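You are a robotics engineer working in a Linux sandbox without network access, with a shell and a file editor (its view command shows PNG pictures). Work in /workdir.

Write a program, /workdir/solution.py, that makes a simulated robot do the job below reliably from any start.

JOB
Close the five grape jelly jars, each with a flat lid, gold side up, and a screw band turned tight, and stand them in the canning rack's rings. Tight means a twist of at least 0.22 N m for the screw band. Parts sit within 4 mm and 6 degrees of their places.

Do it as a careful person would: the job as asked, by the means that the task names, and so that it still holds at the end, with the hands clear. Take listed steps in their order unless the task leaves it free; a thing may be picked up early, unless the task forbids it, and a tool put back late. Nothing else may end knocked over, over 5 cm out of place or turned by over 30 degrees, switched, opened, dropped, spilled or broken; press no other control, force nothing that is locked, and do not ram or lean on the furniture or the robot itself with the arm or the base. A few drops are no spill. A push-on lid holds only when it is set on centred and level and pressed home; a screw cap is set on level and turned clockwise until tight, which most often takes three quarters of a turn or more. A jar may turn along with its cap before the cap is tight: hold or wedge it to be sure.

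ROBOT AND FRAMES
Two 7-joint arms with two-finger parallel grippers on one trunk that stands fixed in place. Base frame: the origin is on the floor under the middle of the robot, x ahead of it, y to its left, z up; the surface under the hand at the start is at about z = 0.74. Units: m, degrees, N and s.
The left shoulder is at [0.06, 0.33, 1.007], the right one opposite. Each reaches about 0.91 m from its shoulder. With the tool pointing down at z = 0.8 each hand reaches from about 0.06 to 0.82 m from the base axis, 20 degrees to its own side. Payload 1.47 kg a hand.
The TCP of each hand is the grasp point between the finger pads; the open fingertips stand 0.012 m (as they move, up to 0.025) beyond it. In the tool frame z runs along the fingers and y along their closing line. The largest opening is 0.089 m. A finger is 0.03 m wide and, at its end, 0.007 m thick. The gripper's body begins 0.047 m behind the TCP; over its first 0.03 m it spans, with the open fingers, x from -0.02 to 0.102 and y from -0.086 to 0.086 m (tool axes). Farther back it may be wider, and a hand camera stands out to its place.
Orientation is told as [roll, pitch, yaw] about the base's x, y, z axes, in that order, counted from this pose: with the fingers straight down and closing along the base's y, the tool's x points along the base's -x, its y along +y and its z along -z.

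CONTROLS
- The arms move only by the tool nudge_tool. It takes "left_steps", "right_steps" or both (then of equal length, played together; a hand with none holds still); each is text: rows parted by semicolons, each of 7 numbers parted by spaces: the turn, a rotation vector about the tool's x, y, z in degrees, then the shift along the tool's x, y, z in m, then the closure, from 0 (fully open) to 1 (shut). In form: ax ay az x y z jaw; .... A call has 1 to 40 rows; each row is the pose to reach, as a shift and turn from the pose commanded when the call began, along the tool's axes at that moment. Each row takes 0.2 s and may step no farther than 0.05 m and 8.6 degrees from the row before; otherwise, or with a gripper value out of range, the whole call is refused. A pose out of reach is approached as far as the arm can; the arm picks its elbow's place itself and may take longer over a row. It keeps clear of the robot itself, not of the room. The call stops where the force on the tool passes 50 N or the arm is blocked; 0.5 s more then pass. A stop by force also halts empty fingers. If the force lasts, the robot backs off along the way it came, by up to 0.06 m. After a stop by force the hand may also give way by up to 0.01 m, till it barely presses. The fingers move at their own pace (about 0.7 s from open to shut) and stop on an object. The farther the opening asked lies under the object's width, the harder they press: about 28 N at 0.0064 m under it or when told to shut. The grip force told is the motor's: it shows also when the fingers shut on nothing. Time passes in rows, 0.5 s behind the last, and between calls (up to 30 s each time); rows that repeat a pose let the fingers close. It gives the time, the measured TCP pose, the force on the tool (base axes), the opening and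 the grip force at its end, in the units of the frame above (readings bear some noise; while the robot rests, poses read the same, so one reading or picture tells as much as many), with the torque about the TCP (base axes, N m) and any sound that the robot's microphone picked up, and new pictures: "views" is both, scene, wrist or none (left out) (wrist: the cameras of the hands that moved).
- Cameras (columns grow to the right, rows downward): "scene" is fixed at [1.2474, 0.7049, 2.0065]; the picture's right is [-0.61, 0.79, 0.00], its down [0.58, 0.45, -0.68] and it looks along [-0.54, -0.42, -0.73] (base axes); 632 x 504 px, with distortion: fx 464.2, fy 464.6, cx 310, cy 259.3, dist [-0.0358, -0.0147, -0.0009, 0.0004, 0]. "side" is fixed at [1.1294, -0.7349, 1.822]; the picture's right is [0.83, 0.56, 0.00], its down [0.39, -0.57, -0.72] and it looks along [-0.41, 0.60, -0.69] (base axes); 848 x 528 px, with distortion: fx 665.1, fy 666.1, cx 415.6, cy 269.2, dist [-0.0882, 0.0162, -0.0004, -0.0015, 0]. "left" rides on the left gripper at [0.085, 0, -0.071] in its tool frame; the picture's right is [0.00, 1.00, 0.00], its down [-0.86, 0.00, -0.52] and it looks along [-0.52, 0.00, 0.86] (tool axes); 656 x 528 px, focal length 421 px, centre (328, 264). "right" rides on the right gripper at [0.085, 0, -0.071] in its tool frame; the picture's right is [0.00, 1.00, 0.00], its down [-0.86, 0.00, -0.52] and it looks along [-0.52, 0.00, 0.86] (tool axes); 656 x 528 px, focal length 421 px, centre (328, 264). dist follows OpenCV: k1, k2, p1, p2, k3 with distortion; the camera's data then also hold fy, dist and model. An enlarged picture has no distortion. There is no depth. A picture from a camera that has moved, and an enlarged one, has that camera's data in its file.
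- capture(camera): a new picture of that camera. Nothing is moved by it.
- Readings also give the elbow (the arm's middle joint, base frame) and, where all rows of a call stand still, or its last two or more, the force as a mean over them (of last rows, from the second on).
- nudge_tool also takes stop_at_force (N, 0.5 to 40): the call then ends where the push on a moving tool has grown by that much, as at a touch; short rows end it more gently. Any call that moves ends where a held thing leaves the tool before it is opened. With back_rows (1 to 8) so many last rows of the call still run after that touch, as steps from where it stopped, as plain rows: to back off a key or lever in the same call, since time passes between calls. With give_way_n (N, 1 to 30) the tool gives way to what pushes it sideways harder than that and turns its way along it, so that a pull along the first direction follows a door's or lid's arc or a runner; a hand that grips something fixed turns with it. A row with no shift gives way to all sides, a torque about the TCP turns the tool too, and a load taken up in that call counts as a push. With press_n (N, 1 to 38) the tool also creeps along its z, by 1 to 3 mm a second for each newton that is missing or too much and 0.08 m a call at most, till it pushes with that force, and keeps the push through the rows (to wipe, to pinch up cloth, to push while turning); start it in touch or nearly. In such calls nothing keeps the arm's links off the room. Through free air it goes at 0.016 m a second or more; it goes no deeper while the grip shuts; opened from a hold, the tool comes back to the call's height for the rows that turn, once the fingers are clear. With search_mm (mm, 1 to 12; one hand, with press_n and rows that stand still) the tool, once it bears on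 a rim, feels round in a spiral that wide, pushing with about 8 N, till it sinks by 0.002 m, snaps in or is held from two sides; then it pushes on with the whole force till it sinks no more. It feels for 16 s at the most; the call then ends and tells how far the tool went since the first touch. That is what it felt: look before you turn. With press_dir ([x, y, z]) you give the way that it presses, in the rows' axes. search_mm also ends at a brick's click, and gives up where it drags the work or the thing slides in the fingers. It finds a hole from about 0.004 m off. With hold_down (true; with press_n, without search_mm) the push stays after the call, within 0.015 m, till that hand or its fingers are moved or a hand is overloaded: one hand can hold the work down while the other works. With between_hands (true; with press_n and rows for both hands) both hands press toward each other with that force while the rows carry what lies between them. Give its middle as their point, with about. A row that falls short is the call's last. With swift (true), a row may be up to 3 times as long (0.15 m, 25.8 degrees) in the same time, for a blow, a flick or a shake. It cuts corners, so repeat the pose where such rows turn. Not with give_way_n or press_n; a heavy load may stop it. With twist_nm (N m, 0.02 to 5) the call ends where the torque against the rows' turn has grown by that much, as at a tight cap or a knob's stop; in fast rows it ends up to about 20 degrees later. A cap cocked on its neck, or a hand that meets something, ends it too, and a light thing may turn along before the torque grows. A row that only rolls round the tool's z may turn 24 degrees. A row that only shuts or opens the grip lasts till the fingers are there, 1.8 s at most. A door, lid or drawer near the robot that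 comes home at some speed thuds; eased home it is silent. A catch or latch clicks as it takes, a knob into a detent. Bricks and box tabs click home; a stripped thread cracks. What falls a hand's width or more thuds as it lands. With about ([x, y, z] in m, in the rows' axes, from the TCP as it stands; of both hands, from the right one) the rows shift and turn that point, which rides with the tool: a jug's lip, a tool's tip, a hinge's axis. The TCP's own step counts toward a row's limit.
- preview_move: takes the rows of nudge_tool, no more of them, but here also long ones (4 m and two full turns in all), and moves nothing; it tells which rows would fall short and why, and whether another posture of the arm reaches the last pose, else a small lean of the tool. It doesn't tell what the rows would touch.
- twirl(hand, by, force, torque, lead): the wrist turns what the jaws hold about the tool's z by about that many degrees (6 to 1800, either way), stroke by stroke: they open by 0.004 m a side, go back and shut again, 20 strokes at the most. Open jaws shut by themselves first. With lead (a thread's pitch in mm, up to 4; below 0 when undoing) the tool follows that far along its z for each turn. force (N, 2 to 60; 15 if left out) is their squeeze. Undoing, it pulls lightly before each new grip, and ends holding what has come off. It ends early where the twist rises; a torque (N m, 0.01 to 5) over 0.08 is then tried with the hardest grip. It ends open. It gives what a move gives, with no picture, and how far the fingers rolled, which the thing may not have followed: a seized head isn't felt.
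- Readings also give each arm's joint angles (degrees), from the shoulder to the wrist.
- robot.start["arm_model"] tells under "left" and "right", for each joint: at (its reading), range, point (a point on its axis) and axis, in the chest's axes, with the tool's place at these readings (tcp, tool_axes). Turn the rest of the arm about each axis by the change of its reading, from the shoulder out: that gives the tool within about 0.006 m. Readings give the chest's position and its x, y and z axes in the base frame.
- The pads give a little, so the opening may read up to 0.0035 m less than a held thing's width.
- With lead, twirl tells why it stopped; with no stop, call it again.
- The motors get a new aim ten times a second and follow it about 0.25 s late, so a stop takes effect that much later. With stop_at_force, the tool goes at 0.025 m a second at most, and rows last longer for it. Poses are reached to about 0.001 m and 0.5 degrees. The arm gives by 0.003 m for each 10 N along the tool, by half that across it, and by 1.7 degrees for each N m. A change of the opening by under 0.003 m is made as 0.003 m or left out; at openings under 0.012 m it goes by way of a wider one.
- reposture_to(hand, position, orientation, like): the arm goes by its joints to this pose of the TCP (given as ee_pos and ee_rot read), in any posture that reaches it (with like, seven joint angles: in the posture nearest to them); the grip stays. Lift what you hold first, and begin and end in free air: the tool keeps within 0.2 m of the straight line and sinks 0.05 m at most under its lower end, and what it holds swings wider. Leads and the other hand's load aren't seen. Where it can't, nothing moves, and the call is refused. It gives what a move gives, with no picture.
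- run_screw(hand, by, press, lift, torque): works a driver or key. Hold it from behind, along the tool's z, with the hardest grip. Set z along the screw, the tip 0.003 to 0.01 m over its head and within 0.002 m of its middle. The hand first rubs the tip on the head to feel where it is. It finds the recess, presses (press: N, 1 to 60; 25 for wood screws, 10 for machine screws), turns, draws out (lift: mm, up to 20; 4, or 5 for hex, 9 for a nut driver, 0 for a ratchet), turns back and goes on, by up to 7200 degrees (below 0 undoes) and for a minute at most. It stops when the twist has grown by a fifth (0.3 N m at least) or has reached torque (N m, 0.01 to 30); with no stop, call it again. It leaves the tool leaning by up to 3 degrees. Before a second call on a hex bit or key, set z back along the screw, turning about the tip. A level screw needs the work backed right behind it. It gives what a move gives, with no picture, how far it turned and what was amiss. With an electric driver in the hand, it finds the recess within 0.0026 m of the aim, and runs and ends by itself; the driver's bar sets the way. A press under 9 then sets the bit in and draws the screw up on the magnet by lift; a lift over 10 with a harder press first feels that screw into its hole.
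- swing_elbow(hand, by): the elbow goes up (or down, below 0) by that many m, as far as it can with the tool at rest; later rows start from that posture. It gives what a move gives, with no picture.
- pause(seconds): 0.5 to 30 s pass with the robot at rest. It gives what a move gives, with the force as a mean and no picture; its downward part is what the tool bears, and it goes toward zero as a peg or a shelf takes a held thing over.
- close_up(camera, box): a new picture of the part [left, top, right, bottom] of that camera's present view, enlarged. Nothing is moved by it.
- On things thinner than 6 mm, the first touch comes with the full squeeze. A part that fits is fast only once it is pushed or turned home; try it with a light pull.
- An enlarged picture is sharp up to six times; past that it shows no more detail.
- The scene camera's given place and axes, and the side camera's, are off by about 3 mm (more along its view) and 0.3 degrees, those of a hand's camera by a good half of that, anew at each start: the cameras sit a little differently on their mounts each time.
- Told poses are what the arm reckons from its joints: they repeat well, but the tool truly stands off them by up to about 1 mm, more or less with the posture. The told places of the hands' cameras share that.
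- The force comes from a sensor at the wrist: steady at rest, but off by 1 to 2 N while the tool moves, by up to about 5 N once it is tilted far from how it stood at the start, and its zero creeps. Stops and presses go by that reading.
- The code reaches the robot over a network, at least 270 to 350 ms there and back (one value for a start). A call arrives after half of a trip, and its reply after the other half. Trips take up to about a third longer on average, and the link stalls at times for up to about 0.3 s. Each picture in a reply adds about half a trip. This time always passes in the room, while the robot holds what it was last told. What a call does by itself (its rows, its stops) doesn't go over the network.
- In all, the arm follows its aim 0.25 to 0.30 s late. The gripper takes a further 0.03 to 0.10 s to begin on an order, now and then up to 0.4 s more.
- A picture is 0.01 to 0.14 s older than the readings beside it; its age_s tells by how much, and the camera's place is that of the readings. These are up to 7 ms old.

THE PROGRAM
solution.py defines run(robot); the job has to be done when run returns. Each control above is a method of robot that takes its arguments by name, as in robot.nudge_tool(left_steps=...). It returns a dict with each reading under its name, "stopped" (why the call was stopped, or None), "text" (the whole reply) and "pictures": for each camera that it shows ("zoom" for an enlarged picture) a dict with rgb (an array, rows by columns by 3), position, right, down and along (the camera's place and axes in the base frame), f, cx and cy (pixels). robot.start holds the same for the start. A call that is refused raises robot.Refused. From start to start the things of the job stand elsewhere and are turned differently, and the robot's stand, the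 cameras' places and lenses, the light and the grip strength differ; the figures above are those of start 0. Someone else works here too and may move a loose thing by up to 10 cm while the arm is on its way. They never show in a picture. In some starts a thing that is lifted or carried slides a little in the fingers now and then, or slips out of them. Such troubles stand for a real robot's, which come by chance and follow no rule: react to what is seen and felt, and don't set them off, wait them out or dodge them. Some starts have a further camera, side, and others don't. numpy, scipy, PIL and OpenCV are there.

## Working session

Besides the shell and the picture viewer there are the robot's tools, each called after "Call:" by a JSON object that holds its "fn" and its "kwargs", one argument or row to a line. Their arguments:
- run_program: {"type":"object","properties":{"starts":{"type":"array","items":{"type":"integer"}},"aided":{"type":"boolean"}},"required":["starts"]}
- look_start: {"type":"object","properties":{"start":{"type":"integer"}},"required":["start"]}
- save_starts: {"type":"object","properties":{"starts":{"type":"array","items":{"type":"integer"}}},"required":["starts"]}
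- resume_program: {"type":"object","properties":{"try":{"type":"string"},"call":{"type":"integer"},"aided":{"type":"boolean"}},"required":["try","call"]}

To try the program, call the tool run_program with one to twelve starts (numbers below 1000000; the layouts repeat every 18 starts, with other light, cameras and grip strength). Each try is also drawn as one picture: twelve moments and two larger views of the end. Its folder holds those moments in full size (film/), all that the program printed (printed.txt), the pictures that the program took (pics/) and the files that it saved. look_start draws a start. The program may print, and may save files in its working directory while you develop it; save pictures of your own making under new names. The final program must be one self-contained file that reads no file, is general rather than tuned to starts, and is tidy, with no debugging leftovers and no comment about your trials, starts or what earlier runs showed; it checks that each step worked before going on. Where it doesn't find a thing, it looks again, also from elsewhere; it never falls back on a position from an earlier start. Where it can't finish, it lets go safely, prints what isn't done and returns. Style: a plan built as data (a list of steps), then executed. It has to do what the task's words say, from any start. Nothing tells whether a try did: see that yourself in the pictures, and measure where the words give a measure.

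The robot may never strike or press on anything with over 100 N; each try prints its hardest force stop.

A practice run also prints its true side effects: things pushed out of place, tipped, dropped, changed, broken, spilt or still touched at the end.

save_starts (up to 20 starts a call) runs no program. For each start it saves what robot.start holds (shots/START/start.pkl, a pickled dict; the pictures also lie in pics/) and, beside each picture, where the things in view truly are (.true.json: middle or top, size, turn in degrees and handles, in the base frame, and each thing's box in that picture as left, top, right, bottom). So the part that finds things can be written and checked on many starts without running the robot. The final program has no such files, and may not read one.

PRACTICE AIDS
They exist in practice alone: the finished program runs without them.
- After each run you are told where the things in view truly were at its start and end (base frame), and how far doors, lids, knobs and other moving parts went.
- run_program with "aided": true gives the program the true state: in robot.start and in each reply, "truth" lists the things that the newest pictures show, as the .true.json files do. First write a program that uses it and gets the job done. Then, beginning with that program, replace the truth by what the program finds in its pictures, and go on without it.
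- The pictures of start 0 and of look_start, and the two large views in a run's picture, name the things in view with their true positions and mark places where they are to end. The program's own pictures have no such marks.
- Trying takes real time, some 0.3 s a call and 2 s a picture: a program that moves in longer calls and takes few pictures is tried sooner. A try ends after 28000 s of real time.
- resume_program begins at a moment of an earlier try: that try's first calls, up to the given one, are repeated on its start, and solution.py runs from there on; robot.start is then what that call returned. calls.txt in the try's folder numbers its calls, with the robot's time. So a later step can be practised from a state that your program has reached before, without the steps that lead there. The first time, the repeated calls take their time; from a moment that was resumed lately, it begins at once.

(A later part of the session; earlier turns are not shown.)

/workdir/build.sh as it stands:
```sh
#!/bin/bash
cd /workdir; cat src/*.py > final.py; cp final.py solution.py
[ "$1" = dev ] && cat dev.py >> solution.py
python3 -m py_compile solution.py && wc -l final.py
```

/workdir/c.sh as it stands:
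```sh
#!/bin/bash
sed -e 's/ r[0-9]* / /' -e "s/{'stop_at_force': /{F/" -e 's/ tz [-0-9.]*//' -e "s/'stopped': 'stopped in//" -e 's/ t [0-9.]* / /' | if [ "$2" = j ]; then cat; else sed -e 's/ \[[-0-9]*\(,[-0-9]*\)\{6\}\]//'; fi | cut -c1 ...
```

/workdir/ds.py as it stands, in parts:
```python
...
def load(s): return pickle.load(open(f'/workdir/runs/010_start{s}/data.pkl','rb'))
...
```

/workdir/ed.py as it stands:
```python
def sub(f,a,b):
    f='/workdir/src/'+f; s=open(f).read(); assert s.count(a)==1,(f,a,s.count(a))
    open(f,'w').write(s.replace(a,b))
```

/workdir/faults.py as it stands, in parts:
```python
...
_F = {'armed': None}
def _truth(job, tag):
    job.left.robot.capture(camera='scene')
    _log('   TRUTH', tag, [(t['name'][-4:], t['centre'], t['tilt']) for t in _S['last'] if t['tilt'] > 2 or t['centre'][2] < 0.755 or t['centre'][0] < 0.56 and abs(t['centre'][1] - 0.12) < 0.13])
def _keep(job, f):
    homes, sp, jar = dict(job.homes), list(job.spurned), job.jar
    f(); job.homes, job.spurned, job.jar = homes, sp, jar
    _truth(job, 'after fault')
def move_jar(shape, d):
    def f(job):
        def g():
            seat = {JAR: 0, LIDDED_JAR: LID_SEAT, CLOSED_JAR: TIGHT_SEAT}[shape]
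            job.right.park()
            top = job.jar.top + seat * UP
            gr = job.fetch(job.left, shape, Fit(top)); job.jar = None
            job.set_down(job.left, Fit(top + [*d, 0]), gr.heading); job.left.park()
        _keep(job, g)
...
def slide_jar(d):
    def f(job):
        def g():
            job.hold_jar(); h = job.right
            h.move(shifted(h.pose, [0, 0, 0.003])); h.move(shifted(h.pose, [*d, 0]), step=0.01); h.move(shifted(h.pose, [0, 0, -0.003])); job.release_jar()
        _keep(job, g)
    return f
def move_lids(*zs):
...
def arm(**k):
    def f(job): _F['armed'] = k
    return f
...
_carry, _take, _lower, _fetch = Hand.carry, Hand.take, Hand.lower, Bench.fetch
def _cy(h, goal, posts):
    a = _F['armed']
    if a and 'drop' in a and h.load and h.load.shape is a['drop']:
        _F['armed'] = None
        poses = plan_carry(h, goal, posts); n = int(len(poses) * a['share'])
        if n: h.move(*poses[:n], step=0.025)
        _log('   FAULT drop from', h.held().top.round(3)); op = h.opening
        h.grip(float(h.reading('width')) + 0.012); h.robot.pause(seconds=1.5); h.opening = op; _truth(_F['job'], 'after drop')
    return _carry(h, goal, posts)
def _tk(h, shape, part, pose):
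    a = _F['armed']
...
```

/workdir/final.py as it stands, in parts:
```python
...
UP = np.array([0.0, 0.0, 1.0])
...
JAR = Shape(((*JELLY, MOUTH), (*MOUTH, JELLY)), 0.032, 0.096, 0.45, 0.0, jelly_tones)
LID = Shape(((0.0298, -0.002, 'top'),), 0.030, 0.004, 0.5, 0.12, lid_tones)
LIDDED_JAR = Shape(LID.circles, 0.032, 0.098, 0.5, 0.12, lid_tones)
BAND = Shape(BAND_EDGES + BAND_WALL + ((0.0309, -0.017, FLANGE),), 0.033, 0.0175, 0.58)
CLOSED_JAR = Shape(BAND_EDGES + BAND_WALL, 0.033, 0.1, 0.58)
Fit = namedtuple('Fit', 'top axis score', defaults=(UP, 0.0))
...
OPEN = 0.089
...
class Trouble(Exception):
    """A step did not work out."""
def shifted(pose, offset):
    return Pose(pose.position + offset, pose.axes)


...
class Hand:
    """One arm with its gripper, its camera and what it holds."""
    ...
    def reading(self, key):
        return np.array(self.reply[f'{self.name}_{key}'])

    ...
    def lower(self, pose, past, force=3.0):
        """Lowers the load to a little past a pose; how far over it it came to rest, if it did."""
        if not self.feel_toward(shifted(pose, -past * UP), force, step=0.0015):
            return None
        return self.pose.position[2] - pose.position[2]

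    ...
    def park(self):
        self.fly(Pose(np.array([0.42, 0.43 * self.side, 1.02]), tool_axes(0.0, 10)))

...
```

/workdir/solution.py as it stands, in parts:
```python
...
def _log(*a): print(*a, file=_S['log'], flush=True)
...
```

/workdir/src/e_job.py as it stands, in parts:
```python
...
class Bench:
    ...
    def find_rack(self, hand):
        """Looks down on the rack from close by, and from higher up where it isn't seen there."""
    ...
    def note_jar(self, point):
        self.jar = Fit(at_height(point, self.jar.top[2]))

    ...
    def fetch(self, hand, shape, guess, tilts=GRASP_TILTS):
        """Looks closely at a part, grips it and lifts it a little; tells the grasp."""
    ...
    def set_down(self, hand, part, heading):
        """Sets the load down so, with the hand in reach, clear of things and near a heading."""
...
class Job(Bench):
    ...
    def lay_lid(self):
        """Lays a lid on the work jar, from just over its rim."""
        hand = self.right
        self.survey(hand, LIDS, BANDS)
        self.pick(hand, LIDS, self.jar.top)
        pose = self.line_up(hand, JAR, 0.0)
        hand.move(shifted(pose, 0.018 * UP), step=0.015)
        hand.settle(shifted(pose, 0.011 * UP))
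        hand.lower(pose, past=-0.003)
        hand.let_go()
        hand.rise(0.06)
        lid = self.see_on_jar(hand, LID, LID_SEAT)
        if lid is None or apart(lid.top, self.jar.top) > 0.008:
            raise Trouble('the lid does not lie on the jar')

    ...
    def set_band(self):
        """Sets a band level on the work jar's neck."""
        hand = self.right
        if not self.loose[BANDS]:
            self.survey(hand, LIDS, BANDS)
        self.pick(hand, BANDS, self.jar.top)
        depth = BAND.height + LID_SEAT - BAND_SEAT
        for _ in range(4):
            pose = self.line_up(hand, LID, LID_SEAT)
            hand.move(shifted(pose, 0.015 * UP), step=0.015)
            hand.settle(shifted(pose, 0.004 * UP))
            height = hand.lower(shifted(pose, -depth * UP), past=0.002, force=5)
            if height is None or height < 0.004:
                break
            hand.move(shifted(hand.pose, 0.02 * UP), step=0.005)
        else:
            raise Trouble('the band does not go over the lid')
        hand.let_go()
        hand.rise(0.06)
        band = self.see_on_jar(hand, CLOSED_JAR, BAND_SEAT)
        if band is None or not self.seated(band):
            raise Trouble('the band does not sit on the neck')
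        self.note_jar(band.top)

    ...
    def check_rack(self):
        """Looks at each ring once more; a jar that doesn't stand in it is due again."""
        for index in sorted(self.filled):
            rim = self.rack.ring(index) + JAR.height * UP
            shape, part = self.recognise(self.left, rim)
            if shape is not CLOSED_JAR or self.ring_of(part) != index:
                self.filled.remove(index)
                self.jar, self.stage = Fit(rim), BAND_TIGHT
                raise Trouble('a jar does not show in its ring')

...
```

```bash
cd /workdir && cat > /tmp/p3.py <<'EOF'
from ed import sub
J='e_job.py'
sub(J, '''        """Lays a lid on the work jar, from just over its rim."""''', '''        """Lays a lid on the work jar."""''')
sub(J, '''        hand.lower(pose, past=-0.003)
''', '''        if hand.lower(pose, past=0.005, force=2.5) is None:
            raise Trouble('the jar is not under the lid')
''')
sub(J, '''            height = hand.lower(shifted(pose, -depth * UP), past=0.002, force=5)
            if height is None or height < 0.004:
                break
''', '''            height = hand.lower(shifted(pose, -depth * UP), past=0.006, force=4)
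            if height is None:
                raise Trouble('the jar is not under the band')
            if height < 0.004:
                break
''')
sub(J, '''        """Looks at each ring once more; a jar that doesn't stand in it is due again."""
''', '''        """Looks at each ring once more; a jar that doesn't stand in it is due again."""
        self.find_rack(self.left)
''')
EOF
python3 - <<'EOF'
import sys; sys.path.insert(0,'/workdir'); exec(open('/tmp/p3.py').read())
s=open('/workdir/faults.py').read()
s=s.replace("homes, sp, jar = dict(job.homes), list(job.spurned), job.jar","homes, jar = dict(job.homes), job.jar").replace("job.homes, job.spurned, job.jar = homes, sp, jar","job.homes, job.jar = homes, jar")
s=s.replace("""    return _carry(h, goal, posts)
""","""    if a and 'loosen' in a and h.load and h.load.shape is a['loosen']:
        _F['armed'] = None; _F['row'] = a['share']
        try: return _carry(h, goal, posts)
        finally: _truth(_F['job'], 'after loosening')
    return _carry(h, goal, posts)
_play = Hand.play
def _pl(h, rows, **options):
    share = _F.pop('row', None)
    if share is None: return _play(h, rows, **options)
    k = int(share * (len(rows) - 1)); jaw = np.clip(1 - h.opening / OPEN, 0, 1); loose = 1 - (float(h.reading('width')) + 0.005) / OPEN
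    _log('   FAULT loosen in row', k + 1, 'of', len(rows))
    text = ';'.join(' '.join(f'{v:.5f}' for v in (*t, *s, loose if i == k else jaw)) for i, (t, s) in enumerate(rows))
    h.reply = h.robot.nudge_tool(**{f'{h.name}_steps': text}, **options)
    return h.reply['stopped']
Hand.play = _pl
""")
s=s.replace("""            gr = job.fetch(job.left, shape, Fit(top)); job.jar = None
            job.set_down(job.left, Fit(top + [*d, 0]), gr.heading); job.left.park()""","""            gr = job.fetch(job.left, shape, Fit(top)); job.note_jar(top + [*d, 0])
            job.set_down(job.left, Fit(top + [*d, 0]), gr.heading); job.left.park()""")
s=s.replace("    f(); job.homes, job.jar = homes, jar\n","    try: f()\n    finally: job.homes, job.jar = homes, jar\n")
open('/workdir/faults.py','w').write(s)
EOF
cat > f1.py <<'EOF'
_v = lambda x, y: np.array([x, y, 0.0])
FAULTS = {
 0: {(1,'lay'): arm(miss=LID, by=_v(-0.005,0.004)), (2,'lay'): arm(miss=LID, by=_v(0.009,0.0))},
 1: {(1,'bring'): arm(loosen=JAR, share=0.3), (2,'stand'): arm(loosen=CLOSED_JAR, share=0.5)},
 2: {(1,'lay'): move_jar(JAR, (0.0, 0.06)), (2,'set'): move_jar(LIDDED_JAR, (0.005, 0.07))},
 3: {(1,'tighten'): slide_jar((0.0, 0.05)), (2,'stand'): move_jar(CLOSED_JAR, (0.01, 0.06))},
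 5: {(1,'lay'): arm(miss=LID, by=_v(0.0,-0.08)), (1,'set'): arm(miss=BAND, by=_v(0.0,-0.08)), (2,'bring'): arm(loosen=JAR, share=0.7)},
 6: {(1,'lay'): move_lids((lambda p, far, low: (far, p[1] + 0.03), 0.752), (lambda p, far, low: (0.62, low - 0.11), 0.744)), (2,'set'): arm(slide=BAND, by=[0.006,0,0], turn=10)},
 8: {(1,'bring'): arm(loosen=JAR, share=0.5), (2,'stand'): arm(loosen=CLOSED_JAR, share=0.25)},
 9: {(1,'lay'): arm(slide=LID, by=[0.004,0,0], turn=-10), (1,'stand'): arm(loosen=CLOSED_JAR, share=0.75), (2,'stand'): arm(slide=CLOSED_JAR, by=[0.005,0,-0.004], turn=10)},
 10: {(1,'lay'): arm(miss=LID, by=_v(0.006,0.003)), (2,'set'): arm(miss=BAND, by=_v(0.003,0.002), blind=1)},
 13: {(1,'lay'): arm(drop=LID, share=0.95), (2,'set'): arm(drop=BAND, share=0.95)},
 14: {(1,'centre'): move_jar(LIDDED_JAR, (0.0, 0.025)), (2,'tighten'): slide_jar((0.0, 0.011))},
 16: {(1,'lay'): arm(miss=LID, by=_v(0.0,0.014)), (2,'lay'): arm(loosen=LID, share=0.8)},
}
EOF
./build.sh dev; cat faults.py f1.py >> solution.py; python3 -m py_compile solution.py; python3 -m pyflakes final.py 2>&1 | head
```

```text
1489 final.py
python3.13: No module named pyflakes
```

Call:
{"fn": "run_program", "kwargs": {
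  "starts": [0,1,2,3,5,6,8,9,10,13,14,16],
  "aided": true
}}

```text
start 0: the program ran to its end; ended at 818 s after 347 calls; force stops 0; side effects: none; picture: runs/021_start0/film.png
truly, at the start (base frame, m): canning rack middle [0.669, 0.177, 0.771], turned -92.0 degrees; grape jelly jar middle [0.499, 0.5, 0.796], turned 160.0 degrees; flat lid middle [0.67, -0.005, 0.758], turned -90.0 degrees; grape jelly jar middle [0.59, 0.371, 0.796], turned 11.0 degrees; flat lid middle [0.67, -0.095, 0.758], turned -90.0 degrees; grape jelly jar middle [0.61, 0.47, 0.796], turned -90.0 degrees; flat lid middle [0.67, -0.185, 0.758], turned -90.0 degrees; grape jelly jar middle [0.729, 0.579, 0.796], turned -150.0 degrees; flat lid middle [0.751, -0.05, 0.758], turned -90.0 degrees; grape jelly jar middle [0.688, 0.39, 0.796], turned -98.0 degrees; flat lid middle [0.751, -0.14, 0.758], turned -90.0 degrees; screw band middle [0.508, -0.005, 0.757], turned -90.0 degrees; screw band middle [0.508, -0.095, 0.757], turned -90.0 degrees; screw band middle [0.508, -0.185, 0.757], turned -90.0 degrees; screw band middle [0.588, -0.05, 0.757], turned -90.0 degrees; screw band middle [0.588, -0.18, 0.757], turned 177.0 degrees
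truly, at the end (base frame, m): canning rack middle [0.669, 0.177, 0.771], turned -92.0 degrees; grape jelly jar middle [0.499, 0.5, 0.796], turned 160.0 degrees; flat lid middle [0.746, 0.176, 0.841], turned -46.0 degrees; grape jelly jar middle [0.746, 0.176, 0.793], turned -26.0 degrees; flat lid middle [0.694, 0.247, 0.841], turned 93.0 degrees; grape jelly jar middle [0.61, 0.47, 0.796], turned -90.0 degrees; flat lid middle [0.67, -0.185, 0.758], turned -90.0 degrees; grape jelly jar middle [0.729, 0.579, 0.796], turned -150.0 degrees; flat lid middle [0.751, -0.05, 0.758], turned -90.0 degrees; grape jelly jar middle [0.694, 0.248, 0.793], turned -162.0 degrees; flat lid middle [0.751, -0.14, 0.758], turned -90.0 degrees; screw band middle [0.746, 0.176, 0.836], turned 66.0 degrees; screw band middle [0.508, -0.095, 0.757], turned -90.0 degrees; screw band middle [0.508, -0.185, 0.757], turned -90.0 degrees; screw band middle [0.694, 0.248, 0.836], turned -63.0 degrees; screw band middle [0.588, -0.18, 0.757], turned 177.0 degrees
Setback at "centre the lid of jar 2": the lid had caught on the rim
All five jars are closed tight and stand in the rack.
calls 347 clock 816.8 real 1973

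start 1: the program ran to its end; ended at 783 s after 349 calls; force stops 0; side effects: none; picture: runs/021_start1/film.png
truly, at the start (base frame, m): canning rack middle [0.648, 0.135, 0.771], turned -10.0 degrees; grape jelly jar middle [0.451, 0.438, 0.796], turned 6.0 degrees; flat lid middle [0.62, -0.055, 0.758], turned -90.0 degrees; grape jelly jar middle [0.482, 0.34, 0.796], turned -81.0 degrees; flat lid middle [0.62, -0.145, 0.758], turned -90.0 degrees; grape jelly jar middle [0.56, 0.42, 0.796], turned -90.0 degrees; flat lid middle [0.62, -0.235, 0.758], turned -90.0 degrees; grape jelly jar middle [0.63, 0.518, 0.796], turned -27.0 degrees; flat lid middle [0.701, -0.1, 0.758], turned -90.0 degrees; grape jelly jar middle [0.622, 0.325, 0.796], turned 69.0 degrees; flat lid middle [0.701, -0.19, 0.758], turned -90.0 degrees; screw band middle [0.458, -0.055, 0.757], turned -90.0 degrees; screw band middle [0.458, -0.145, 0.757], turned -90.0 degrees; screw band middle [0.458, -0.235, 0.757], turned -90.0 degrees; screw band middle [0.538, -0.1, 0.757], turned -90.0 degrees; screw band middle [0.538, -0.19, 0.757], turned -90.0 degrees
truly, at the end (base frame, m): canning rack middle [0.648, 0.135, 0.771], turned -10.0 degrees; grape jelly jar middle [0.451, 0.438, 0.796], turned 6.0 degrees; flat lid middle [0.722, 0.144, 0.841], turned -42.0 degrees; grape jelly jar middle [0.722, 0.144, 0.793], turned -93.0 degrees; flat lid middle [0.682, 0.067, 0.841], turned 59.0 degrees; grape jelly jar middle [0.56, 0.42, 0.796], turned -90.0 degrees; flat lid middle [0.62, -0.235, 0.758], turned -90.0 degrees; grape jelly jar middle [0.63, 0.518, 0.796], turned -27.0 degrees; flat lid middle [0.701, -0.1, 0.758], turned -90.0 degrees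; grape jelly jar middle [0.682, 0.067, 0.793], turned 124.0 degrees; flat lid middle [0.701, -0.19, 0.758], turned -90.0 degrees; screw band middle [0.722, 0.144, 0.836], turned -93.0 degrees; screw band middle [0.458, -0.145, 0.757], turned -90.0 degrees; screw band middle [0.458, -0.235, 0.757], turned -90.0 degrees; screw band middle [0.682, 0.067, 0.836], turned 28.0 degrees; screw band middle [0.538, -0.19, 0.757], turned -90.0 degrees
Setback at "bring jar 1 to the work place": something slipped in the left hand
Setback at "stand jar 2 in the rack": something slipped in the left hand
All five jars are closed tight and stand in the rack.
calls 349 clock 781.9 real 1812

start 2: the program ran to its end; ended at 1575 s after 699 calls; force stops 0; side effects: jl lid1 on the floor; picture: runs/021_start2/film.png
truly, at the start (base frame, m): canning rack middle [0.629, 0.041, 0.771], turned 84.0 degrees; grape jelly jar middle [0.497, 0.416, 0.796], turned 73.0 degrees; flat lid middle [0.62, -0.153, 0.758], turned -89.0 degrees; grape jelly jar middle [0.467, 0.249, 0.796], turned 88.0 degrees; flat lid middle [0.621, -0.243, 0.758], turned -89.0 degrees; grape jelly jar middle [0.56, 0.32, 0.796], turned -90.0 degrees; flat lid middle [0.622, -0.333, 0.758], turned -89.0 degrees; grape jelly jar middle [0.672, 0.425, 0.796], turned 160.0 degrees; flat lid middle [0.701, -0.198, 0.758], turned -89.0 degrees; grape jelly jar middle [0.638, 0.24, 0.796], turned -98.0 degrees; flat lid middle [0.702, -0.288, 0.758], turned -89.0 degrees; screw band middle [0.458, -0.155, 0.757], turned -89.0 degrees; screw band middle [0.459, -0.245, 0.757], turned -89.0 degrees; screw band middle [0.46, -0.335, 0.757], turned -89.0 degrees; screw band middle [0.538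, -0.199, 0.757], turned -89.0 degrees; screw band middle [0.539, -0.289, 0.757], turned -89.0 degrees
truly, at the end (base frame, m): canning rack middle [0.673, 0.029, 0.771], turned 65.0 degrees; grape jelly jar middle [0.497, 0.416, 0.796], turned 73.0 degrees; flat lid middle [0.711, -0.036, 0.841], turned 36.0 degrees; grape jelly jar middle [0.711, -0.036, 0.793], turned 54.0 degrees; flat lid middle [0.33, 0.053, 0.002], turned 4.0 degrees; grape jelly jar middle [0.56, 0.32, 0.796], turned -90.0 degrees; flat lid middle [0.622, -0.333, 0.758], turned -89.0 degrees; grape jelly jar middle [0.672, 0.425, 0.796], turned 160.0 degrees; flat lid middle [0.748, 0.044, 0.841], turned -106.0 degrees; grape jelly jar middle [0.748, 0.044, 0.793], turned -155.0 degrees; flat lid middle [0.702, -0.288, 0.758], turned -89.0 degrees; screw band middle [0.711, -0.036, 0.836], turned 28.0 degrees; screw band middle [0.459, -0.245, 0.757], turned -89.0 degrees; screw band middle [0.46, -0.335, 0.757], turned -89.0 degrees; screw band middle [0.748, 0.044, 0.836], turned -114.0 degrees; screw band middle [0.539, -0.289, 0.757], turned -89.0 degrees
Setback at "lay a lid on jar 1": the jar is not to be seen as it was left
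Setback at "set a band on jar 1": the jar is not under the band
Setback at "lay a lid on jar 1": the fingers came down on something
Setback at "lay a lid on jar 1": the right fingers did not close on their part
Setback at "lay a lid on jar 1": a part is not where it was seen
Setback at "set a band on jar 2": the jar is not to be seen as it was left
Setback at "stand jar 2 in the rack": the rack is not where it was seen
Setback at "centre the lid of jar 2": the right fingers did not close on their part
Setback at "centre the lid of jar 2": the band had to come off again
All five jars are closed tight and stand in the rack.
calls 699 clock 1574.2 real 3230

start 3: the program ran to its end; ended at 675 s after 303 calls; force stops 0; side effects: none; picture: runs/021_start3/film.png
truly, at the start (base frame, m): canning rack middle [0.661, 0.201, 0.771], turned 4.0 degrees; grape jelly jar middle [0.609, 0.573, 0.796], turned -51.0 degrees; flat lid middle [0.67, -0.005, 0.758], turned -90.0 degrees; grape jelly jar middle [0.532, 0.39, 0.796], turned -81.0 degrees; flat lid middle [0.67, -0.095, 0.758], turned -90.0 degrees; grape jelly jar middle [0.61, 0.47, 0.796], turned -90.0 degrees; flat lid middle [0.67, -0.185, 0.758], turned -90.0 degrees; grape jelly jar middle [0.73, 0.482, 0.796], turned -14.0 degrees; flat lid middle [0.751, -0.05, 0.758], turned -90.0 degrees; grape jelly jar middle [0.709, 0.384, 0.796], turned -115.0 degrees; flat lid middle [0.751, -0.14, 0.758], turned -90.0 degrees; screw band middle [0.508, -0.005, 0.757], turned -90.0 degrees; screw band middle [0.508, -0.095, 0.757], turned -90.0 degrees; screw band middle [0.508, -0.185, 0.757], turned -90.0 degrees; screw band middle [0.588, -0.05, 0.757], turned -90.0 degrees; screw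 band middle [0.588, -0.14, 0.757], turned -90.0 degrees
truly, at the end (base frame, m): canning rack middle [0.661, 0.201, 0.771], turned 4.0 degrees; grape jelly jar middle [0.609, 0.573, 0.796], turned -51.0 degrees; flat lid middle [0.484, 0.12, 0.838], turned -46.0 degrees; grape jelly jar middle [0.475, 0.126, 0.788], turned -100.0 degrees; flat lid middle [0.67, -0.095, 0.758], turned -90.0 degrees; grape jelly jar middle [0.61, 0.47, 0.796], turned -90.0 degrees; flat lid middle [0.67, -0.185, 0.758], turned -90.0 degrees; grape jelly jar middle [0.73, 0.482, 0.796], turned -14.0 degrees; flat lid middle [0.751, -0.05, 0.758], turned -90.0 degrees; grape jelly jar middle [0.709, 0.384, 0.796], turned -115.0 degrees; flat lid middle [0.751, -0.14, 0.758], turned -90.0 degrees; screw band middle [0.508, -0.006, 0.757], turned 41.0 degrees; screw band middle [0.508, -0.095, 0.757], turned -90.0 degrees; screw band middle [0.508, -0.185, 0.757], turned -90.0 degrees; screw band middle [0.588, -0.05, 0.757], turned -90.0 degrees; screw band middle [0.588, -0.14, 0.757], turned -90.0 degrees
Setback at "tighten the band of jar 1": the jar is not to be seen as it was left
Setback at "tighten the band of jar 1": the band had to come off again
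Setback at "tighten the band of jar 1": the fingers came down on something
Setback at "centre the lid of jar 1": the fingers came down on something
Setback at "centre the lid of jar 1": the fingers came down on something
Setback at "centre the lid of jar 1": the fingers came down on something
Setback at "centre the lid of jar 1": the fingers came down on something
Setback at "centre the lid of jar 1": the fingers came down on something
Setback at "centre the lid of jar 1": the fingers came down on something
Setback at "centre the lid of jar 1": the fingers came down on something
Setback at "centre the lid of jar 1": the jar has to go back to the work place
Not done: centre the lid of jar 1; set a band on jar 1; tighten the band of jar 1; stand jar 1 in the rack; bring jar 2 to the work place; lay a lid on jar 2; centre the lid of jar 2; set a band on jar 2; tighten the band of jar 2; stand jar 2 in the rack; take the hands clear
calls 303 clock 674.5 real 1366

start 5: the program ran to its end; ended at 931 s after 409 calls; force stops 0; side effects: none; picture: runs/021_start5/film.png
truly, at the start (base frame, m): canning rack middle [0.683, 0.189, 0.771], turned -91.0 degrees; grape jelly jar middle [0.608, 0.572, 0.796], turned 0.0 degrees; flat lid middle [0.67, -0.005, 0.758], turned -90.0 degrees; grape jelly jar middle [0.558, 0.375, 0.796], turned 143.0 degrees; flat lid middle [0.67, -0.095, 0.758], turned -90.0 degrees; grape jelly jar middle [0.602, 0.471, 0.796], turned -90.0 degrees; flat lid middle [0.67, -0.185, 0.758], turned -90.0 degrees; grape jelly jar middle [0.72, 0.551, 0.796], turned 125.0 degrees; flat lid middle [0.751, -0.05, 0.758], turned -90.0 degrees; grape jelly jar middle [0.696, 0.427, 0.796], turned 2.0 degrees; flat lid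 middle [0.751, -0.14, 0.758], turned -90.0 degrees; screw band middle [0.508, -0.005, 0.757], turned -90.0 degrees; screw band middle [0.508, -0.095, 0.757], turned -90.0 degrees; screw band middle [0.508, -0.185, 0.757], turned -90.0 degrees; screw band middle [0.588, -0.05, 0.757], turned -90.0 degrees; screw band middle [0.588, -0.14, 0.757], turned -90.0 degrees
truly, at the end (base frame, m): canning rack middle [0.683, 0.189, 0.771], turned -91.0 degrees; grape jelly jar middle [0.608, 0.572, 0.796], turned 0.0 degrees; flat lid middle [0.759, 0.187, 0.841], turned -11.0 degrees; grape jelly jar middle [0.759, 0.186, 0.793], turned 126.0 degrees; flat lid middle [0.707, 0.26, 0.841], turned -58.0 degrees; grape jelly jar middle [0.707, 0.259, 0.793], turned -176.0 degrees; flat lid middle [0.67, -0.185, 0.758], turned -90.0 degrees; grape jelly jar middle [0.72, 0.551, 0.796], turned 125.0 degrees; flat lid middle [0.751, -0.05, 0.758], turned -90.0 degrees; grape jelly jar middle [0.696, 0.427, 0.796], turned 2.0 degrees; flat lid middle [0.751, -0.14, 0.758], turned -90.0 degrees; screw band middle [0.759, 0.186, 0.836], turned 62.0 degrees; screw band middle [0.508, -0.095, 0.757], turned -90.0 degrees; screw band middle [0.508, -0.185, 0.757], turned -90.0 degrees; screw band middle [0.707, 0.259, 0.836], turned -81.0 degrees; screw band middle [0.588, -0.14, 0.757], turned -90.0 degrees
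Setback at "lay a lid on jar 1": the jar is not under the lid
Setback at "set a band on jar 1": the jar is not under the band
Setback at "bring jar 2 to the work place": something slipped in the left hand
All five jars are closed tight and stand in the rack.
calls 409 clock 930.5 real 2097

start 6: the program ran to its end; ended at 853 s after 389 calls; force stops 0; side effects: none; picture: runs/021_start6/film.png
truly, at the start (base frame, m): canning rack middle [0.627, 0.188, 0.771], turned -91.0 degrees; grape jelly jar middle [0.458, 0.497, 0.796], turned -15.0 degrees; flat lid middle [0.62, -0.005, 0.758], turned -90.0 degrees; grape jelly jar middle [0.496, 0.371, 0.796], turned -111.0 degrees; flat lid middle [0.62, -0.095, 0.758], turned -90.0 degrees; grape jelly jar middle [0.56, 0.47, 0.796], turned -90.0 degrees; flat lid middle [0.62, -0.185, 0.758], turned -90.0 degrees; grape jelly jar middle [0.699, 0.574, 0.793], turned -52.0 degrees; flat lid middle [0.701, -0.05, 0.758], turned -90.0 degrees; grape jelly jar middle [0.642, 0.379, 0.796], turned -102.0 degrees; flat lid middle [0.701, -0.14, 0.758], turned -90.0 degrees; screw band middle [0.458, -0.005, 0.757], turned -90.0 degrees; screw band middle [0.458, -0.095, 0.757], turned -90.0 degrees; screw band middle [0.458, -0.185, 0.757], turned -90.0 degrees; screw band middle [0.538, -0.05, 0.757], turned -90.0 degrees; screw band middle [0.538, -0.14, 0.757], turned -90.0 degrees
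truly, at the end (base frame, m): canning rack middle [0.627, 0.188, 0.771], turned -91.0 degrees; grape jelly jar middle [0.458, 0.497, 0.796], turned -15.0 degrees; flat lid middle [0.648, 0.116, 0.841], turned -128.0 degrees; grape jelly jar middle [0.702, 0.186, 0.793], turned -176.0 degrees; flat lid middle [0.702, 0.186, 0.841], turned -18.0 degrees; grape jelly jar middle [0.56, 0.47, 0.796], turned -90.0 degrees; flat lid middle [0.62, -0.185, 0.758], turned -90.0 degrees; grape jelly jar middle [0.699, 0.574, 0.793], turned -52.0 degrees; flat lid middle [0.701, -0.05, 0.758], turned -90.0 degrees; grape jelly jar middle [0.648, 0.116, 0.793], turned 124.0 degrees; flat lid middle [0.701, -0.14, 0.758], turned -90.0 degrees; screw band middle [0.702, 0.186, 0.836], turned -108.0 degrees; screw band middle [0.458, -0.095, 0.757], turned -90.0 degrees; screw band middle [0.458, -0.185, 0.757], turned -90.0 degrees; screw band middle [0.648, 0.116, 0.836], turned -116.0 degrees; screw band middle [0.538, -0.14, 0.757], turned -90.0 degrees
Setback at "lay a lid on jar 1": the right hand cannot reach the place
All five jars are closed tight and stand in the rack.
calls 389 clock 852.7 real 1994

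start 8: the program ran to its end; ended at 1078 s after 491 calls; force stops 0; side effects: jl lid1 on the floor; jl band3 on the floor; jl jar4 on the floor; picture: runs/021_start8/film.png
truly, at the start (base frame, m): canning rack middle [0.593, 0.098, 0.771], turned -89.0 degrees; grape jelly jar middle [0.458, 0.424, 0.796], turned -135.0 degrees; flat lid middle [0.62, -0.105, 0.758], turned -90.0 degrees; grape jelly jar middle [0.475, 0.302, 0.796], turned 42.0 degrees; flat lid middle [0.62, -0.195, 0.758], turned -90.0 degrees; grape jelly jar middle [0.574, 0.375, 0.796], turned -92.0 degrees; flat lid middle [0.62, -0.285, 0.758], turned -90.0 degrees; grape jelly jar middle [0.654, 0.474, 0.796], turned -96.0 degrees; flat lid middle [0.701, -0.15, 0.758], turned -90.0 degrees; grape jelly jar middle [0.649, 0.292, 0.796], turned -100.0 degrees; flat lid middle [0.701, -0.24, 0.758], turned -90.0 degrees; screw band middle [0.458, -0.105, 0.757], turned -90.0 degrees; screw band middle [0.458, -0.195, 0.757], turned -90.0 degrees; screw band middle [0.458, -0.285, 0.757], turned -90.0 degrees; screw band middle [0.538, -0.15, 0.757], turned -90.0 degrees; screw band middle [0.542, -0.307, 0.757], turned -6.0 degrees
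truly, at the end (base frame, m): canning rack middle [0.596, 0.097, 0.771], turned -89.0 degrees; grape jelly jar middle [0.458, 0.424, 0.796], turned -135.0 degrees; flat lid middle [0.671, 0.099, 0.841], turned -52.0 degrees; grape jelly jar middle [0.671, 0.099, 0.793], turned 30.0 degrees; flat lid middle [-0.36, 1.047, 0.033], turned 107.0 degrees; grape jelly jar middle [0.574, 0.375, 0.796], turned -92.0 degrees; flat lid middle [0.62, -0.285, 0.758], turned -90.0 degrees; grape jelly jar middle [0.654, 0.474, 0.796], turned -96.0 degrees; flat lid middle [0.701, -0.15, 0.758], turned -90.0 degrees; grape jelly jar middle [-0.315, 1.064, 0.032], turned -74.0 degrees; flat lid middle [0.701, -0.24, 0.758], turned -90.0 degrees; screw band middle [0.671, 0.099, 0.836], turned 54.0 degrees; screw band middle [0.458, -0.195, 0.757], turned -90.0 degrees; screw band middle [0.458, -0.285, 0.757], turned -90.0 degrees; screw band middle [-0.355, 1.049, 0.033], turned -68.0 degrees; screw band middle [0.542, -0.307, 0.757], turned -6.0 degrees
Setback at "bring jar 1 to the work place": something slipped in the left hand
Setback at "stand jar 2 in the rack": something slipped in the left hand
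Setback at "stand jar 2 in the rack": the closed jar is not to be seen standing
Setback at "stand jar 2 in the rack": the closed jar is not to be seen standing
Setback at "stand jar 2 in the rack": the closed jar is not to be seen standing
Setback at "stand jar 2 in the rack": the closed jar is not to be seen standing
Setback at "stand jar 2 in the rack": the closed jar is not to be seen standing
Setback at "stand jar 2 in the rack": the closed jar is not to be seen standing
Setback at "stand jar 2 in the rack": the closed jar is not to be seen standing
Not done: stand jar 2 in the rack; take the hands clear
calls 491 clock 1076.8 real 2321

start 9: the program ran to its end; ended at 1138 s after 496 calls; force stops 0; side effects: none; picture: runs/021_start9/film.png
truly, at the start (base frame, m): canning rack middle [0.716, 0.23, 0.771], turned -89.0 degrees; grape jelly jar middle [0.578, 0.616, 0.796], turned -105.0 degrees; flat lid middle [0.72, 0.045, 0.758], turned -90.0 degrees; grape jelly jar middle [0.562, 0.441, 0.796], turned 165.0 degrees; flat lid middle [0.72, -0.045, 0.758], turned -90.0 degrees; grape jelly jar middle [0.654, 0.535, 0.796], turned -91.0 degrees; flat lid middle [0.72, -0.135, 0.758], turned -90.0 degrees; grape jelly jar middle [0.872, 0.603, 0.788], turned 57.0 degrees; flat lid middle [0.801, 0.0, 0.758], turned -90.0 degrees; grape jelly jar middle [0.746, 0.513, 0.796], turned -2.0 degrees; flat lid middle [0.801, -0.09, 0.758], turned -90.0 degrees; screw band middle [0.547, 0.091, 0.755], turned 9.0 degrees; screw band middle [0.558, -0.045, 0.757], turned -90.0 degrees; screw band middle [0.558, -0.135, 0.757], turned -90.0 degrees; screw band middle [0.638, 0.0, 0.757], turned -90.0 degrees; screw band middle [0.638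, -0.09, 0.757], turned -90.0 degrees
truly, at the end (base frame, m): canning rack middle [0.716, 0.23, 0.771], turned -89.0 degrees; grape jelly jar middle [0.578, 0.616, 0.796], turned -105.0 degrees; flat lid middle [0.699, 0.279, 0.806], turned -103.0 degrees; grape jelly jar middle [0.712, 0.237, 0.789], turned 168.0 degrees; flat lid middle [0.72, -0.045, 0.758], turned -90.0 degrees; grape jelly jar middle [0.654, 0.535, 0.796], turned -91.0 degrees; flat lid middle [0.72, -0.135, 0.758], turned -90.0 degrees; grape jelly jar middle [0.872, 0.603, 0.788], turned 57.0 degrees; flat lid middle [0.801, 0.0, 0.758], turned -90.0 degrees; grape jelly jar middle [0.746, 0.513, 0.796], turned -2.0 degrees; flat lid middle [0.801, -0.09, 0.758], turned -90.0 degrees; screw band middle [0.7, 0.275, 0.804], turned 3.0 degrees; screw band middle [0.558, -0.045, 0.757], turned -90.0 degrees; screw band middle [0.558, -0.135, 0.757], turned -90.0 degrees; screw band middle [0.638, 0.0, 0.757], turned -90.0 degrees; screw band middle [0.638, -0.09, 0.757], turned -90.0 degrees
Setback at "stand jar 1 in the rack": something slipped in the left hand
Setback at "stand jar 1 in the rack": the closed jar is not to be seen standing
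Setback at "stand jar 1 in the rack": the closed jar is not to be seen standing
Setback at "stand jar 1 in the rack": the closed jar is not to be seen standing
Setback at "stand jar 1 in the rack": the closed jar is not to be seen standing
Setback at "stand jar 1 in the rack": the closed jar is not to be seen standing
Setback at "stand jar 1 in the rack": the closed jar is not to be seen standing
Setback at "stand jar 1 in the rack": the closed jar is not to be seen standing
Not done: stand jar 1 in the rack; bring jar 2 to the work place; lay a lid on jar 2; centre the lid of jar 2; set a band on jar 2; tighten the band of jar 2; stand jar 2 in the rack; take the hands clear
calls 496 clock 1137.4 real 2320

start 10: the program ran to its end; ended at 990 s after 451 calls; force stops 0; side effects: none; picture: runs/021_start10/film.png
truly, at the start (base frame, m): canning rack middle [0.688, 0.134, 0.771], turned 85.0 degrees; grape jelly jar middle [0.502, 0.411, 0.796], turned 158.0 degrees; flat lid middle [0.67, -0.055, 0.758], turned -90.0 degrees; grape jelly jar middle [0.605, 0.382, 0.796], turned 68.0 degrees; flat lid middle [0.67, -0.145, 0.758], turned -90.0 degrees; grape jelly jar middle [0.638, 0.477, 0.796], turned -101.0 degrees; flat lid middle [0.67, -0.235, 0.758], turned -90.0 degrees; grape jelly jar middle [0.742, 0.49, 0.796], turned -61.0 degrees; flat lid middle [0.751, -0.1, 0.758], turned -90.0 degrees; grape jelly jar middle [0.7, 0.384, 0.796], turned -109.0 degrees; flat lid middle [0.751, -0.19, 0.758], turned -90.0 degrees; screw band middle [0.508, -0.055, 0.757], turned -90.0 degrees; screw band middle [0.508, -0.145, 0.757], turned -90.0 degrees; screw band middle [0.508, -0.235, 0.757], turned -90.0 degrees; screw band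 middle [0.588, -0.1, 0.757], turned -90.0 degrees; screw band middle [0.588, -0.19, 0.757], turned -90.0 degrees
truly, at the end (base frame, m): canning rack middle [0.688, 0.134, 0.771], turned 85.0 degrees; grape jelly jar middle [0.745, 0.084, 0.793], turned 88.0 degrees; flat lid middle [0.754, 0.173, 0.841], turned -57.0 degrees; grape jelly jar middle [0.754, 0.173, 0.793], turned 41.0 degrees; flat lid middle [0.745, 0.084, 0.841], turned -89.0 degrees; grape jelly jar middle [0.638, 0.477, 0.796], turned -101.0 degrees; flat lid middle [0.67, -0.235, 0.758], turned -90.0 degrees; grape jelly jar middle [0.742, 0.49, 0.796], turned -61.0 degrees; flat lid middle [0.751, -0.1, 0.758], turned -90.0 degrees; grape jelly jar middle [0.7, 0.384, 0.796], turned -109.0 degrees; flat lid middle [0.751, -0.19, 0.758], turned -90.0 degrees; screw band middle [0.754, 0.173, 0.836], turned 60.0 degrees; screw band middle [0.508, -0.145, 0.757], turned -90.0 degrees; screw band middle [0.508, -0.235, 0.757], turned -90.0 degrees; screw band middle [0.745, 0.084, 0.836], turned -63.0 degrees; screw band middle [0.588, -0.19, 0.757], turned -90.0 degrees
Setback at "lay a lid on jar 1": the lid does not lie on the jar
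Setback at "centre the lid of jar 1": the lid does not lie on the jar
Setback at "centre the lid of jar 1": the right fingers did not close on their part
Setback at "centre the lid of jar 1": the lid does not lie on the jar
Setback at "set a band on jar 2": the band does not sit on the neck
Setback at "set a band on jar 2": the band had to come off again
All five jars are closed tight and stand in the rack.
calls 451 clock 989.3 real 2325

start 13: the program ran to its end; ended at 1193 s after 527 calls; force stops 0; side effects: none; picture: runs/021_start13/film.png
truly, at the start (base frame, m): canning rack middle [0.733, 0.235, 0.771], turned -9.0 degrees; grape jelly jar middle [0.54, 0.62, 0.796], turned -114.0 degrees; flat lid middle [0.67, 0.045, 0.758], turned -90.0 degrees; grape jelly jar middle [0.524, 0.439, 0.796], turned 58.0 degrees; flat lid middle [0.67, -0.045, 0.758], turned -90.0 degrees; grape jelly jar middle [0.603, 0.528, 0.796], turned -100.0 degrees; flat lid middle [0.67, -0.135, 0.758], turned -90.0 degrees; grape jelly jar middle [0.727, 0.588, 0.796], turned 167.0 degrees; flat lid middle [0.751, 0.0, 0.758], turned -90.0 degrees; grape jelly jar middle [0.689, 0.462, 0.796], turned 135.0 degrees; flat lid middle [0.751, -0.09, 0.758], turned -90.0 degrees; screw band middle [0.53, 0.11, 0.753], turned 93.0 degrees; screw band middle [0.508, -0.045, 0.757], turned -90.0 degrees; screw band middle [0.517, -0.183, 0.755], turned -113.0 degrees; screw band middle [0.588, 0.0, 0.757], turned -90.0 degrees; screw band middle [0.588, -0.09, 0.757], turned -90.0 degrees
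truly, at the end (base frame, m): canning rack middle [0.733, 0.235, 0.771], turned -9.0 degrees; grape jelly jar middle [0.54, 0.62, 0.796], turned -114.0 degrees; flat lid middle [0.469, 0.128, 0.742], turned 66.0 degrees; grape jelly jar middle [0.807, 0.247, 0.793], turned 28.0 degrees; flat lid middle [0.808, 0.247, 0.841], turned -49.0 degrees; grape jelly jar middle [0.603, 0.528, 0.796], turned -100.0 degrees; flat lid middle [0.67, -0.135, 0.758], turned -90.0 degrees; grape jelly jar middle [0.727, 0.588, 0.796], turned 167.0 degrees; flat lid middle [0.48, 0.216, 0.836], turned -28.0 degrees; grape jelly jar middle [0.48, 0.216, 0.788], turned 109.0 degrees; flat lid middle [0.751, -0.09, 0.758], turned -90.0 degrees; screw band middle [0.807, 0.247, 0.836], turned 112.0 degrees; screw band middle [0.506, -0.054, 0.757], turned -91.0 degrees; screw band middle [0.517, -0.183, 0.755], turned -113.0 degrees; screw band middle [0.515, 0.015, 0.757], turned 176.0 degrees; screw band middle [0.588, -0.09, 0.757], turned -90.0 degrees
Setback at "lay a lid on jar 1": something slipped in the right hand
Setback at "set a band on jar 2": something slipped in the right hand
Setback at "set a band on jar 2": a part is not where it was seen
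Setback at "set a band on jar 2": a part is not where it was seen
Setback at "set a band on jar 2": a part is not where it was seen
Setback at "set a band on jar 2": a part is not where it was seen
Setback at "set a band on jar 2": a part is not where it was seen
Setback at "set a band on jar 2": the fingers came down on something
Setback at "set a band on jar 2": the fingers came down on something
Not done: set a band on jar 2; tighten the band of jar 2; stand jar 2 in the rack; take the hands clear
calls 527 clock 1192.3 real 2521

start 14: the program ran to its end; ended at 890 s after 397 calls; force stops 0; side effects: none; picture: runs/021_start14/film.png
truly, at the start (base frame, m): canning rack middle [0.603, 0.148, 0.771], turned -96.0 degrees; grape jelly jar middle [0.508, 0.51, 0.796], turned 160.0 degrees; flat lid middle [0.67, -0.055, 0.758], turned -90.0 degrees; grape jelly jar middle [0.527, 0.363, 0.796], turned -86.0 degrees; flat lid middle [0.67, -0.145, 0.758], turned -90.0 degrees; grape jelly jar middle [0.611, 0.437, 0.796], turned -95.0 degrees; flat lid middle [0.67, -0.235, 0.758], turned -90.0 degrees; grape jelly jar middle [0.696, 0.51, 0.796], turned -75.0 degrees; flat lid middle [0.751, -0.1, 0.758], turned -90.0 degrees; grape jelly jar middle [0.616, 0.333, 0.796], turned 179.0 degrees; flat lid middle [0.751, -0.19, 0.758], turned -90.0 degrees; screw band middle [0.508, -0.055, 0.757], turned -90.0 degrees; screw band middle [0.508, -0.145, 0.757], turned -90.0 degrees; screw band middle [0.508, -0.235, 0.757], turned -90.0 degrees; screw band middle [0.588, -0.1, 0.757], turned -90.0 degrees; screw band middle [0.588, -0.19, 0.757], turned -90.0 degrees
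truly, at the end (base frame, m): canning rack middle [0.603, 0.148, 0.771], turned -96.0 degrees; grape jelly jar middle [0.508, 0.51, 0.796], turned 160.0 degrees; flat lid middle [0.633, 0.216, 0.841], turned -30.0 degrees; grape jelly jar middle [0.678, 0.14, 0.793], turned -87.0 degrees; flat lid middle [0.678, 0.14, 0.841], turned -52.0 degrees; grape jelly jar middle [0.611, 0.437, 0.796], turned -95.0 degrees; flat lid middle [0.67, -0.235, 0.758], turned -90.0 degrees; grape jelly jar middle [0.696, 0.51, 0.796], turned -75.0 degrees; flat lid middle [0.751, -0.1, 0.758], turned -90.0 degrees; grape jelly jar middle [0.633, 0.216, 0.793], turned -143.0 degrees; flat lid middle [0.751, -0.19, 0.758], turned -90.0 degrees; screw band middle [0.633, 0.216, 0.836], turned -135.0 degrees; screw band middle [0.508, -0.145, 0.757], turned -90.0 degrees; screw band middle [0.508, -0.235, 0.757], turned -90.0 degrees; screw band middle [0.678, 0.14, 0.836], turned -51.0 degrees; screw band middle [0.588, -0.19, 0.757], turned -90.0 degrees
Setback at "centre the lid of jar 1": the right hand did not reach its aim
Setback at "centre the lid of jar 1": the jar has to go back to the work place
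Setback at "tighten the band of jar 2": the jar is not to be seen as it was left
All five jars are closed tight and stand in the rack.
calls 397 clock 889.8 real 2179

start 16: the program ran to its end; ended at 863 s after 383 calls; force stops 0; side effects: none; picture: runs/021_start16/film.png
truly, at the start (base frame, m): canning rack middle [0.605, 0.175, 0.771], turned -91.0 degrees; grape jelly jar middle [0.482, 0.55, 0.796], turned -104.0 degrees; flat lid middle [0.62, -0.005, 0.758], turned -90.0 degrees; grape jelly jar middle [0.482, 0.39, 0.796], turned -81.0 degrees; flat lid middle [0.62, -0.095, 0.758], turned -90.0 degrees; grape jelly jar middle [0.56, 0.47, 0.796], turned -90.0 degrees; flat lid middle [0.62, -0.185, 0.758], turned -90.0 degrees; grape jelly jar middle [0.638, 0.55, 0.796], turned -70.0 degrees; flat lid middle [0.701, -0.05, 0.758], turned -90.0 degrees; grape jelly jar middle [0.66, 0.373, 0.796], turned 150.0 degrees; flat lid middle [0.701, -0.14, 0.758], turned -90.0 degrees; screw band middle [0.458, -0.005, 0.757], turned -90.0 degrees; screw band middle [0.458, -0.095, 0.757], turned -90.0 degrees; screw band middle [0.502, -0.222, 0.757], turned -173.0 degrees; screw band middle [0.538, -0.05, 0.757], turned -90.0 degrees; screw band middle [0.538, -0.14, 0.757], turned -90.0 degrees
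truly, at the end (base frame, m): canning rack middle [0.605, 0.175, 0.771], turned -91.0 degrees; grape jelly jar middle [0.482, 0.55, 0.796], turned -104.0 degrees; flat lid middle [0.681, 0.174, 0.841], turned -42.0 degrees; grape jelly jar middle [0.681, 0.174, 0.793], turned -113.0 degrees; flat lid middle [0.628, 0.247, 0.841], turned -61.0 degrees; grape jelly jar middle [0.56, 0.47, 0.796], turned -90.0 degrees; flat lid middle [0.626, -0.185, 0.758], turned -91.0 degrees; grape jelly jar middle [0.638, 0.55, 0.796], turned -70.0 degrees; flat lid middle [0.711, -0.052, 0.758], turned -91.0 degrees; grape jelly jar middle [0.628, 0.247, 0.793], turned 86.0 degrees; flat lid middle [0.709, -0.141, 0.758], turned -91.0 degrees; screw band middle [0.681, 0.174, 0.836], turned 66.0 degrees; screw band middle [0.466, -0.092, 0.757], turned -91.0 degrees; screw band middle [0.507, -0.22, 0.757], turned -175.0 degrees; screw band middle [0.628, 0.247, 0.836], turned -71.0 degrees; screw band middle [0.545, -0.138, 0.757], turned -91.0 degrees
Setback at "lay a lid on jar 1": the lid does not lie on the jar
Setback at "centre the lid of jar 1": the lid had caught on the rim
Setback at "lay a lid on jar 2": something slipped in the right hand
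All five jars are closed tight and stand in the rack.
calls 383 clock 862.4 real 2170
```

```bash
cd /workdir && for s in 1 5 8 9; do echo "--- $s"; grep -B1 -A5 "FAULT loosen" runs/021_start$s/log.txt | grep -v -E "RECOVER|^--" | ./c.sh 210; done
```

```text
--- 1
48 nudge l 3  [0.4804,0.3398,0.8275] [0.1,0.2,171.6] [0.2,-0.2,-3.7] w 0.0612 23.0 
   FAULT loosen in row 5 of 15
49 nudge l 15 {F3.2} [0.4756,0.2869,0.8286] [0.1,0.2,166.9] [0.3,-0.7,0.5] w 0.066 0.1 { row 5 (left hand): the force on the tool changed by as much as was asked; the commanded pose now li', ' (left hand)': "th
50 nudge l 1  [0.4752,0.2869,0.8287] [0.2,0.1,166.4] [-1.8,-1.9,2.9] w 0.0612 23.2 
!!!! TROUBLE 50 something slipped in the left hand
   TRUTH after loosening []
305 nudge l 3  [0.4553,0.1174,0.8456] [0.0,-0.1,151.7] [0.4,-0.3,-3.8] w 0.0652 23.1 
   FAULT loosen in row 11 of 22
306 nudge l 22 {F3.2} [0.5381,0.0061,0.867] [0.2,-0.1,177.1] [0.5,-0.4,0.3] w 0.07 0.0 { row 11 (left hand): the force on the tool changed by as much as was asked; the commanded pose now l', ' (left hand)': "th
307 nudge l 1  [0.5395,0.0057,0.8727] [-0.5,0.5,176.9] [-1.6,-1.2,14.0] w 0.0088 21.3 
!!!! TROUBLE 307 something slipped in the left hand
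   TRUTH after loosening [(' lid', [0.54, 0.031, 0.839], 14), (' jar', [0.54, 0.019, 0.793], 14), ('band', [0.54, 0.029, 0.835], 14)]
--- 5
254 nudge l 3  [0.6025,0.4713,0.8285] [-0.2,0.2,-145.4] [-0.8,0.0,-3.0] w 0.062 28.3 
   FAULT loosen in row 15 of 22
255 nudge l 22 {F3.2} [0.522,0.2331,0.8305] [0.0,0.3,173.3] [-0.1,-3.0,2.4] w 0.0672 1.6 { row 15 (left hand): the force on the tool changed by as much as was asked; the commanded pose now l', ' (left hand)': "
256 nudge l 1  [0.5219,0.2336,0.8307] [0.2,0.2,172.7] [-1.4,-2.1,4.7] w 0.0624 27.9 
!!!! TROUBLE 256 something slipped in the left hand
   TRUTH after loosening [(' jar', [0.521, 0.234, 0.788], 0)]
--- 8
48 nudge l 3  [0.4746,0.3015,0.8287] [0.3,0.3,176.0] [0.0,0.2,-4.2] w 0.0623 25.4 
   FAULT loosen in row 5 of 10
49 nudge l 10 {F3.2} [0.4587,0.2452,0.8279] [0.2,0.3,168.0] [0.0,-0.8,0.7] w 0.0672 0.7 { row 5 (left hand): the force on the tool changed by as much as was asked; the commanded pose now li', ' (left hand)': "t
50 nudge l 1  [0.4584,0.2453,0.8278] [0.4,0.1,167.8] [-2.3,-1.5,3.0] w 0.0623 25.9 
!!!! TROUBLE 50 something slipped in the left hand
   TRUTH after loosening [(' jar', [0.459, 0.245, 0.796], 0)]
309 nudge l 3  [0.4353,0.1768,0.8455] [-0.1,-0.1,157.7] [0.2,0.2,-4.2] w 0.0648 25.7 
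   FAULT loosen in row 5 of 18
310 nudge l 18 {F3.2} [0.4668,0.1524,0.8783] [-0.1,0.3,146.9] [0.0,0.1,-0.3] w 0.0696 0.1 { row 5 (left hand): the force on the tool changed by as much as was asked; the commanded pose now li', ' (left hand)': 
311 nudge l 1  [0.4667,0.1524,0.8781] [-0.1,0.3,146.9] [0.2,0.0,-0.2] w 0.0 15.1 {'heard': 'thud, thud'}
!!!! TROUBLE 311 something slipped in the left hand
   TRUTH after loosening [(' lid', [-0.278, 0.867, 0.033], 89), (' jar', [-0.235, 0.888, 0.032], 89), ('band', [-0.273, 0.869, 0.033], 89)]
--- 9
151 nudge l 3  [0.5276,0.1777,0.8404] [-0.1,19.8,161.5] [0.1,-1.1,-4.2] w 0.0648 27.7 
   FAULT loosen in row 13 of 18
152 nudge l 18 {F3.2} [0.7175,0.2151,0.8732] [-0.3,19.9,169.3] [0.1,-0.9,-0.1] w 0.0696 0.0 { row 13 (left hand): the force on the tool changed by as much as was asked; the commanded pose now l', ' (left hand)'
153 nudge l 1  [0.7166,0.2153,0.8727] [-0.3,19.9,169.3] [0.2,-0.7,-0.3] w 0.0 22.0 
!!!! TROUBLE 153 something slipped in the left hand
   TRUTH after loosening [(' lid', [0.699, 0.279, 0.806], 69), (' jar', [0.712, 0.237, 0.789], 69), ('band', [0.7, 0.275, 0.804], 69)]
```

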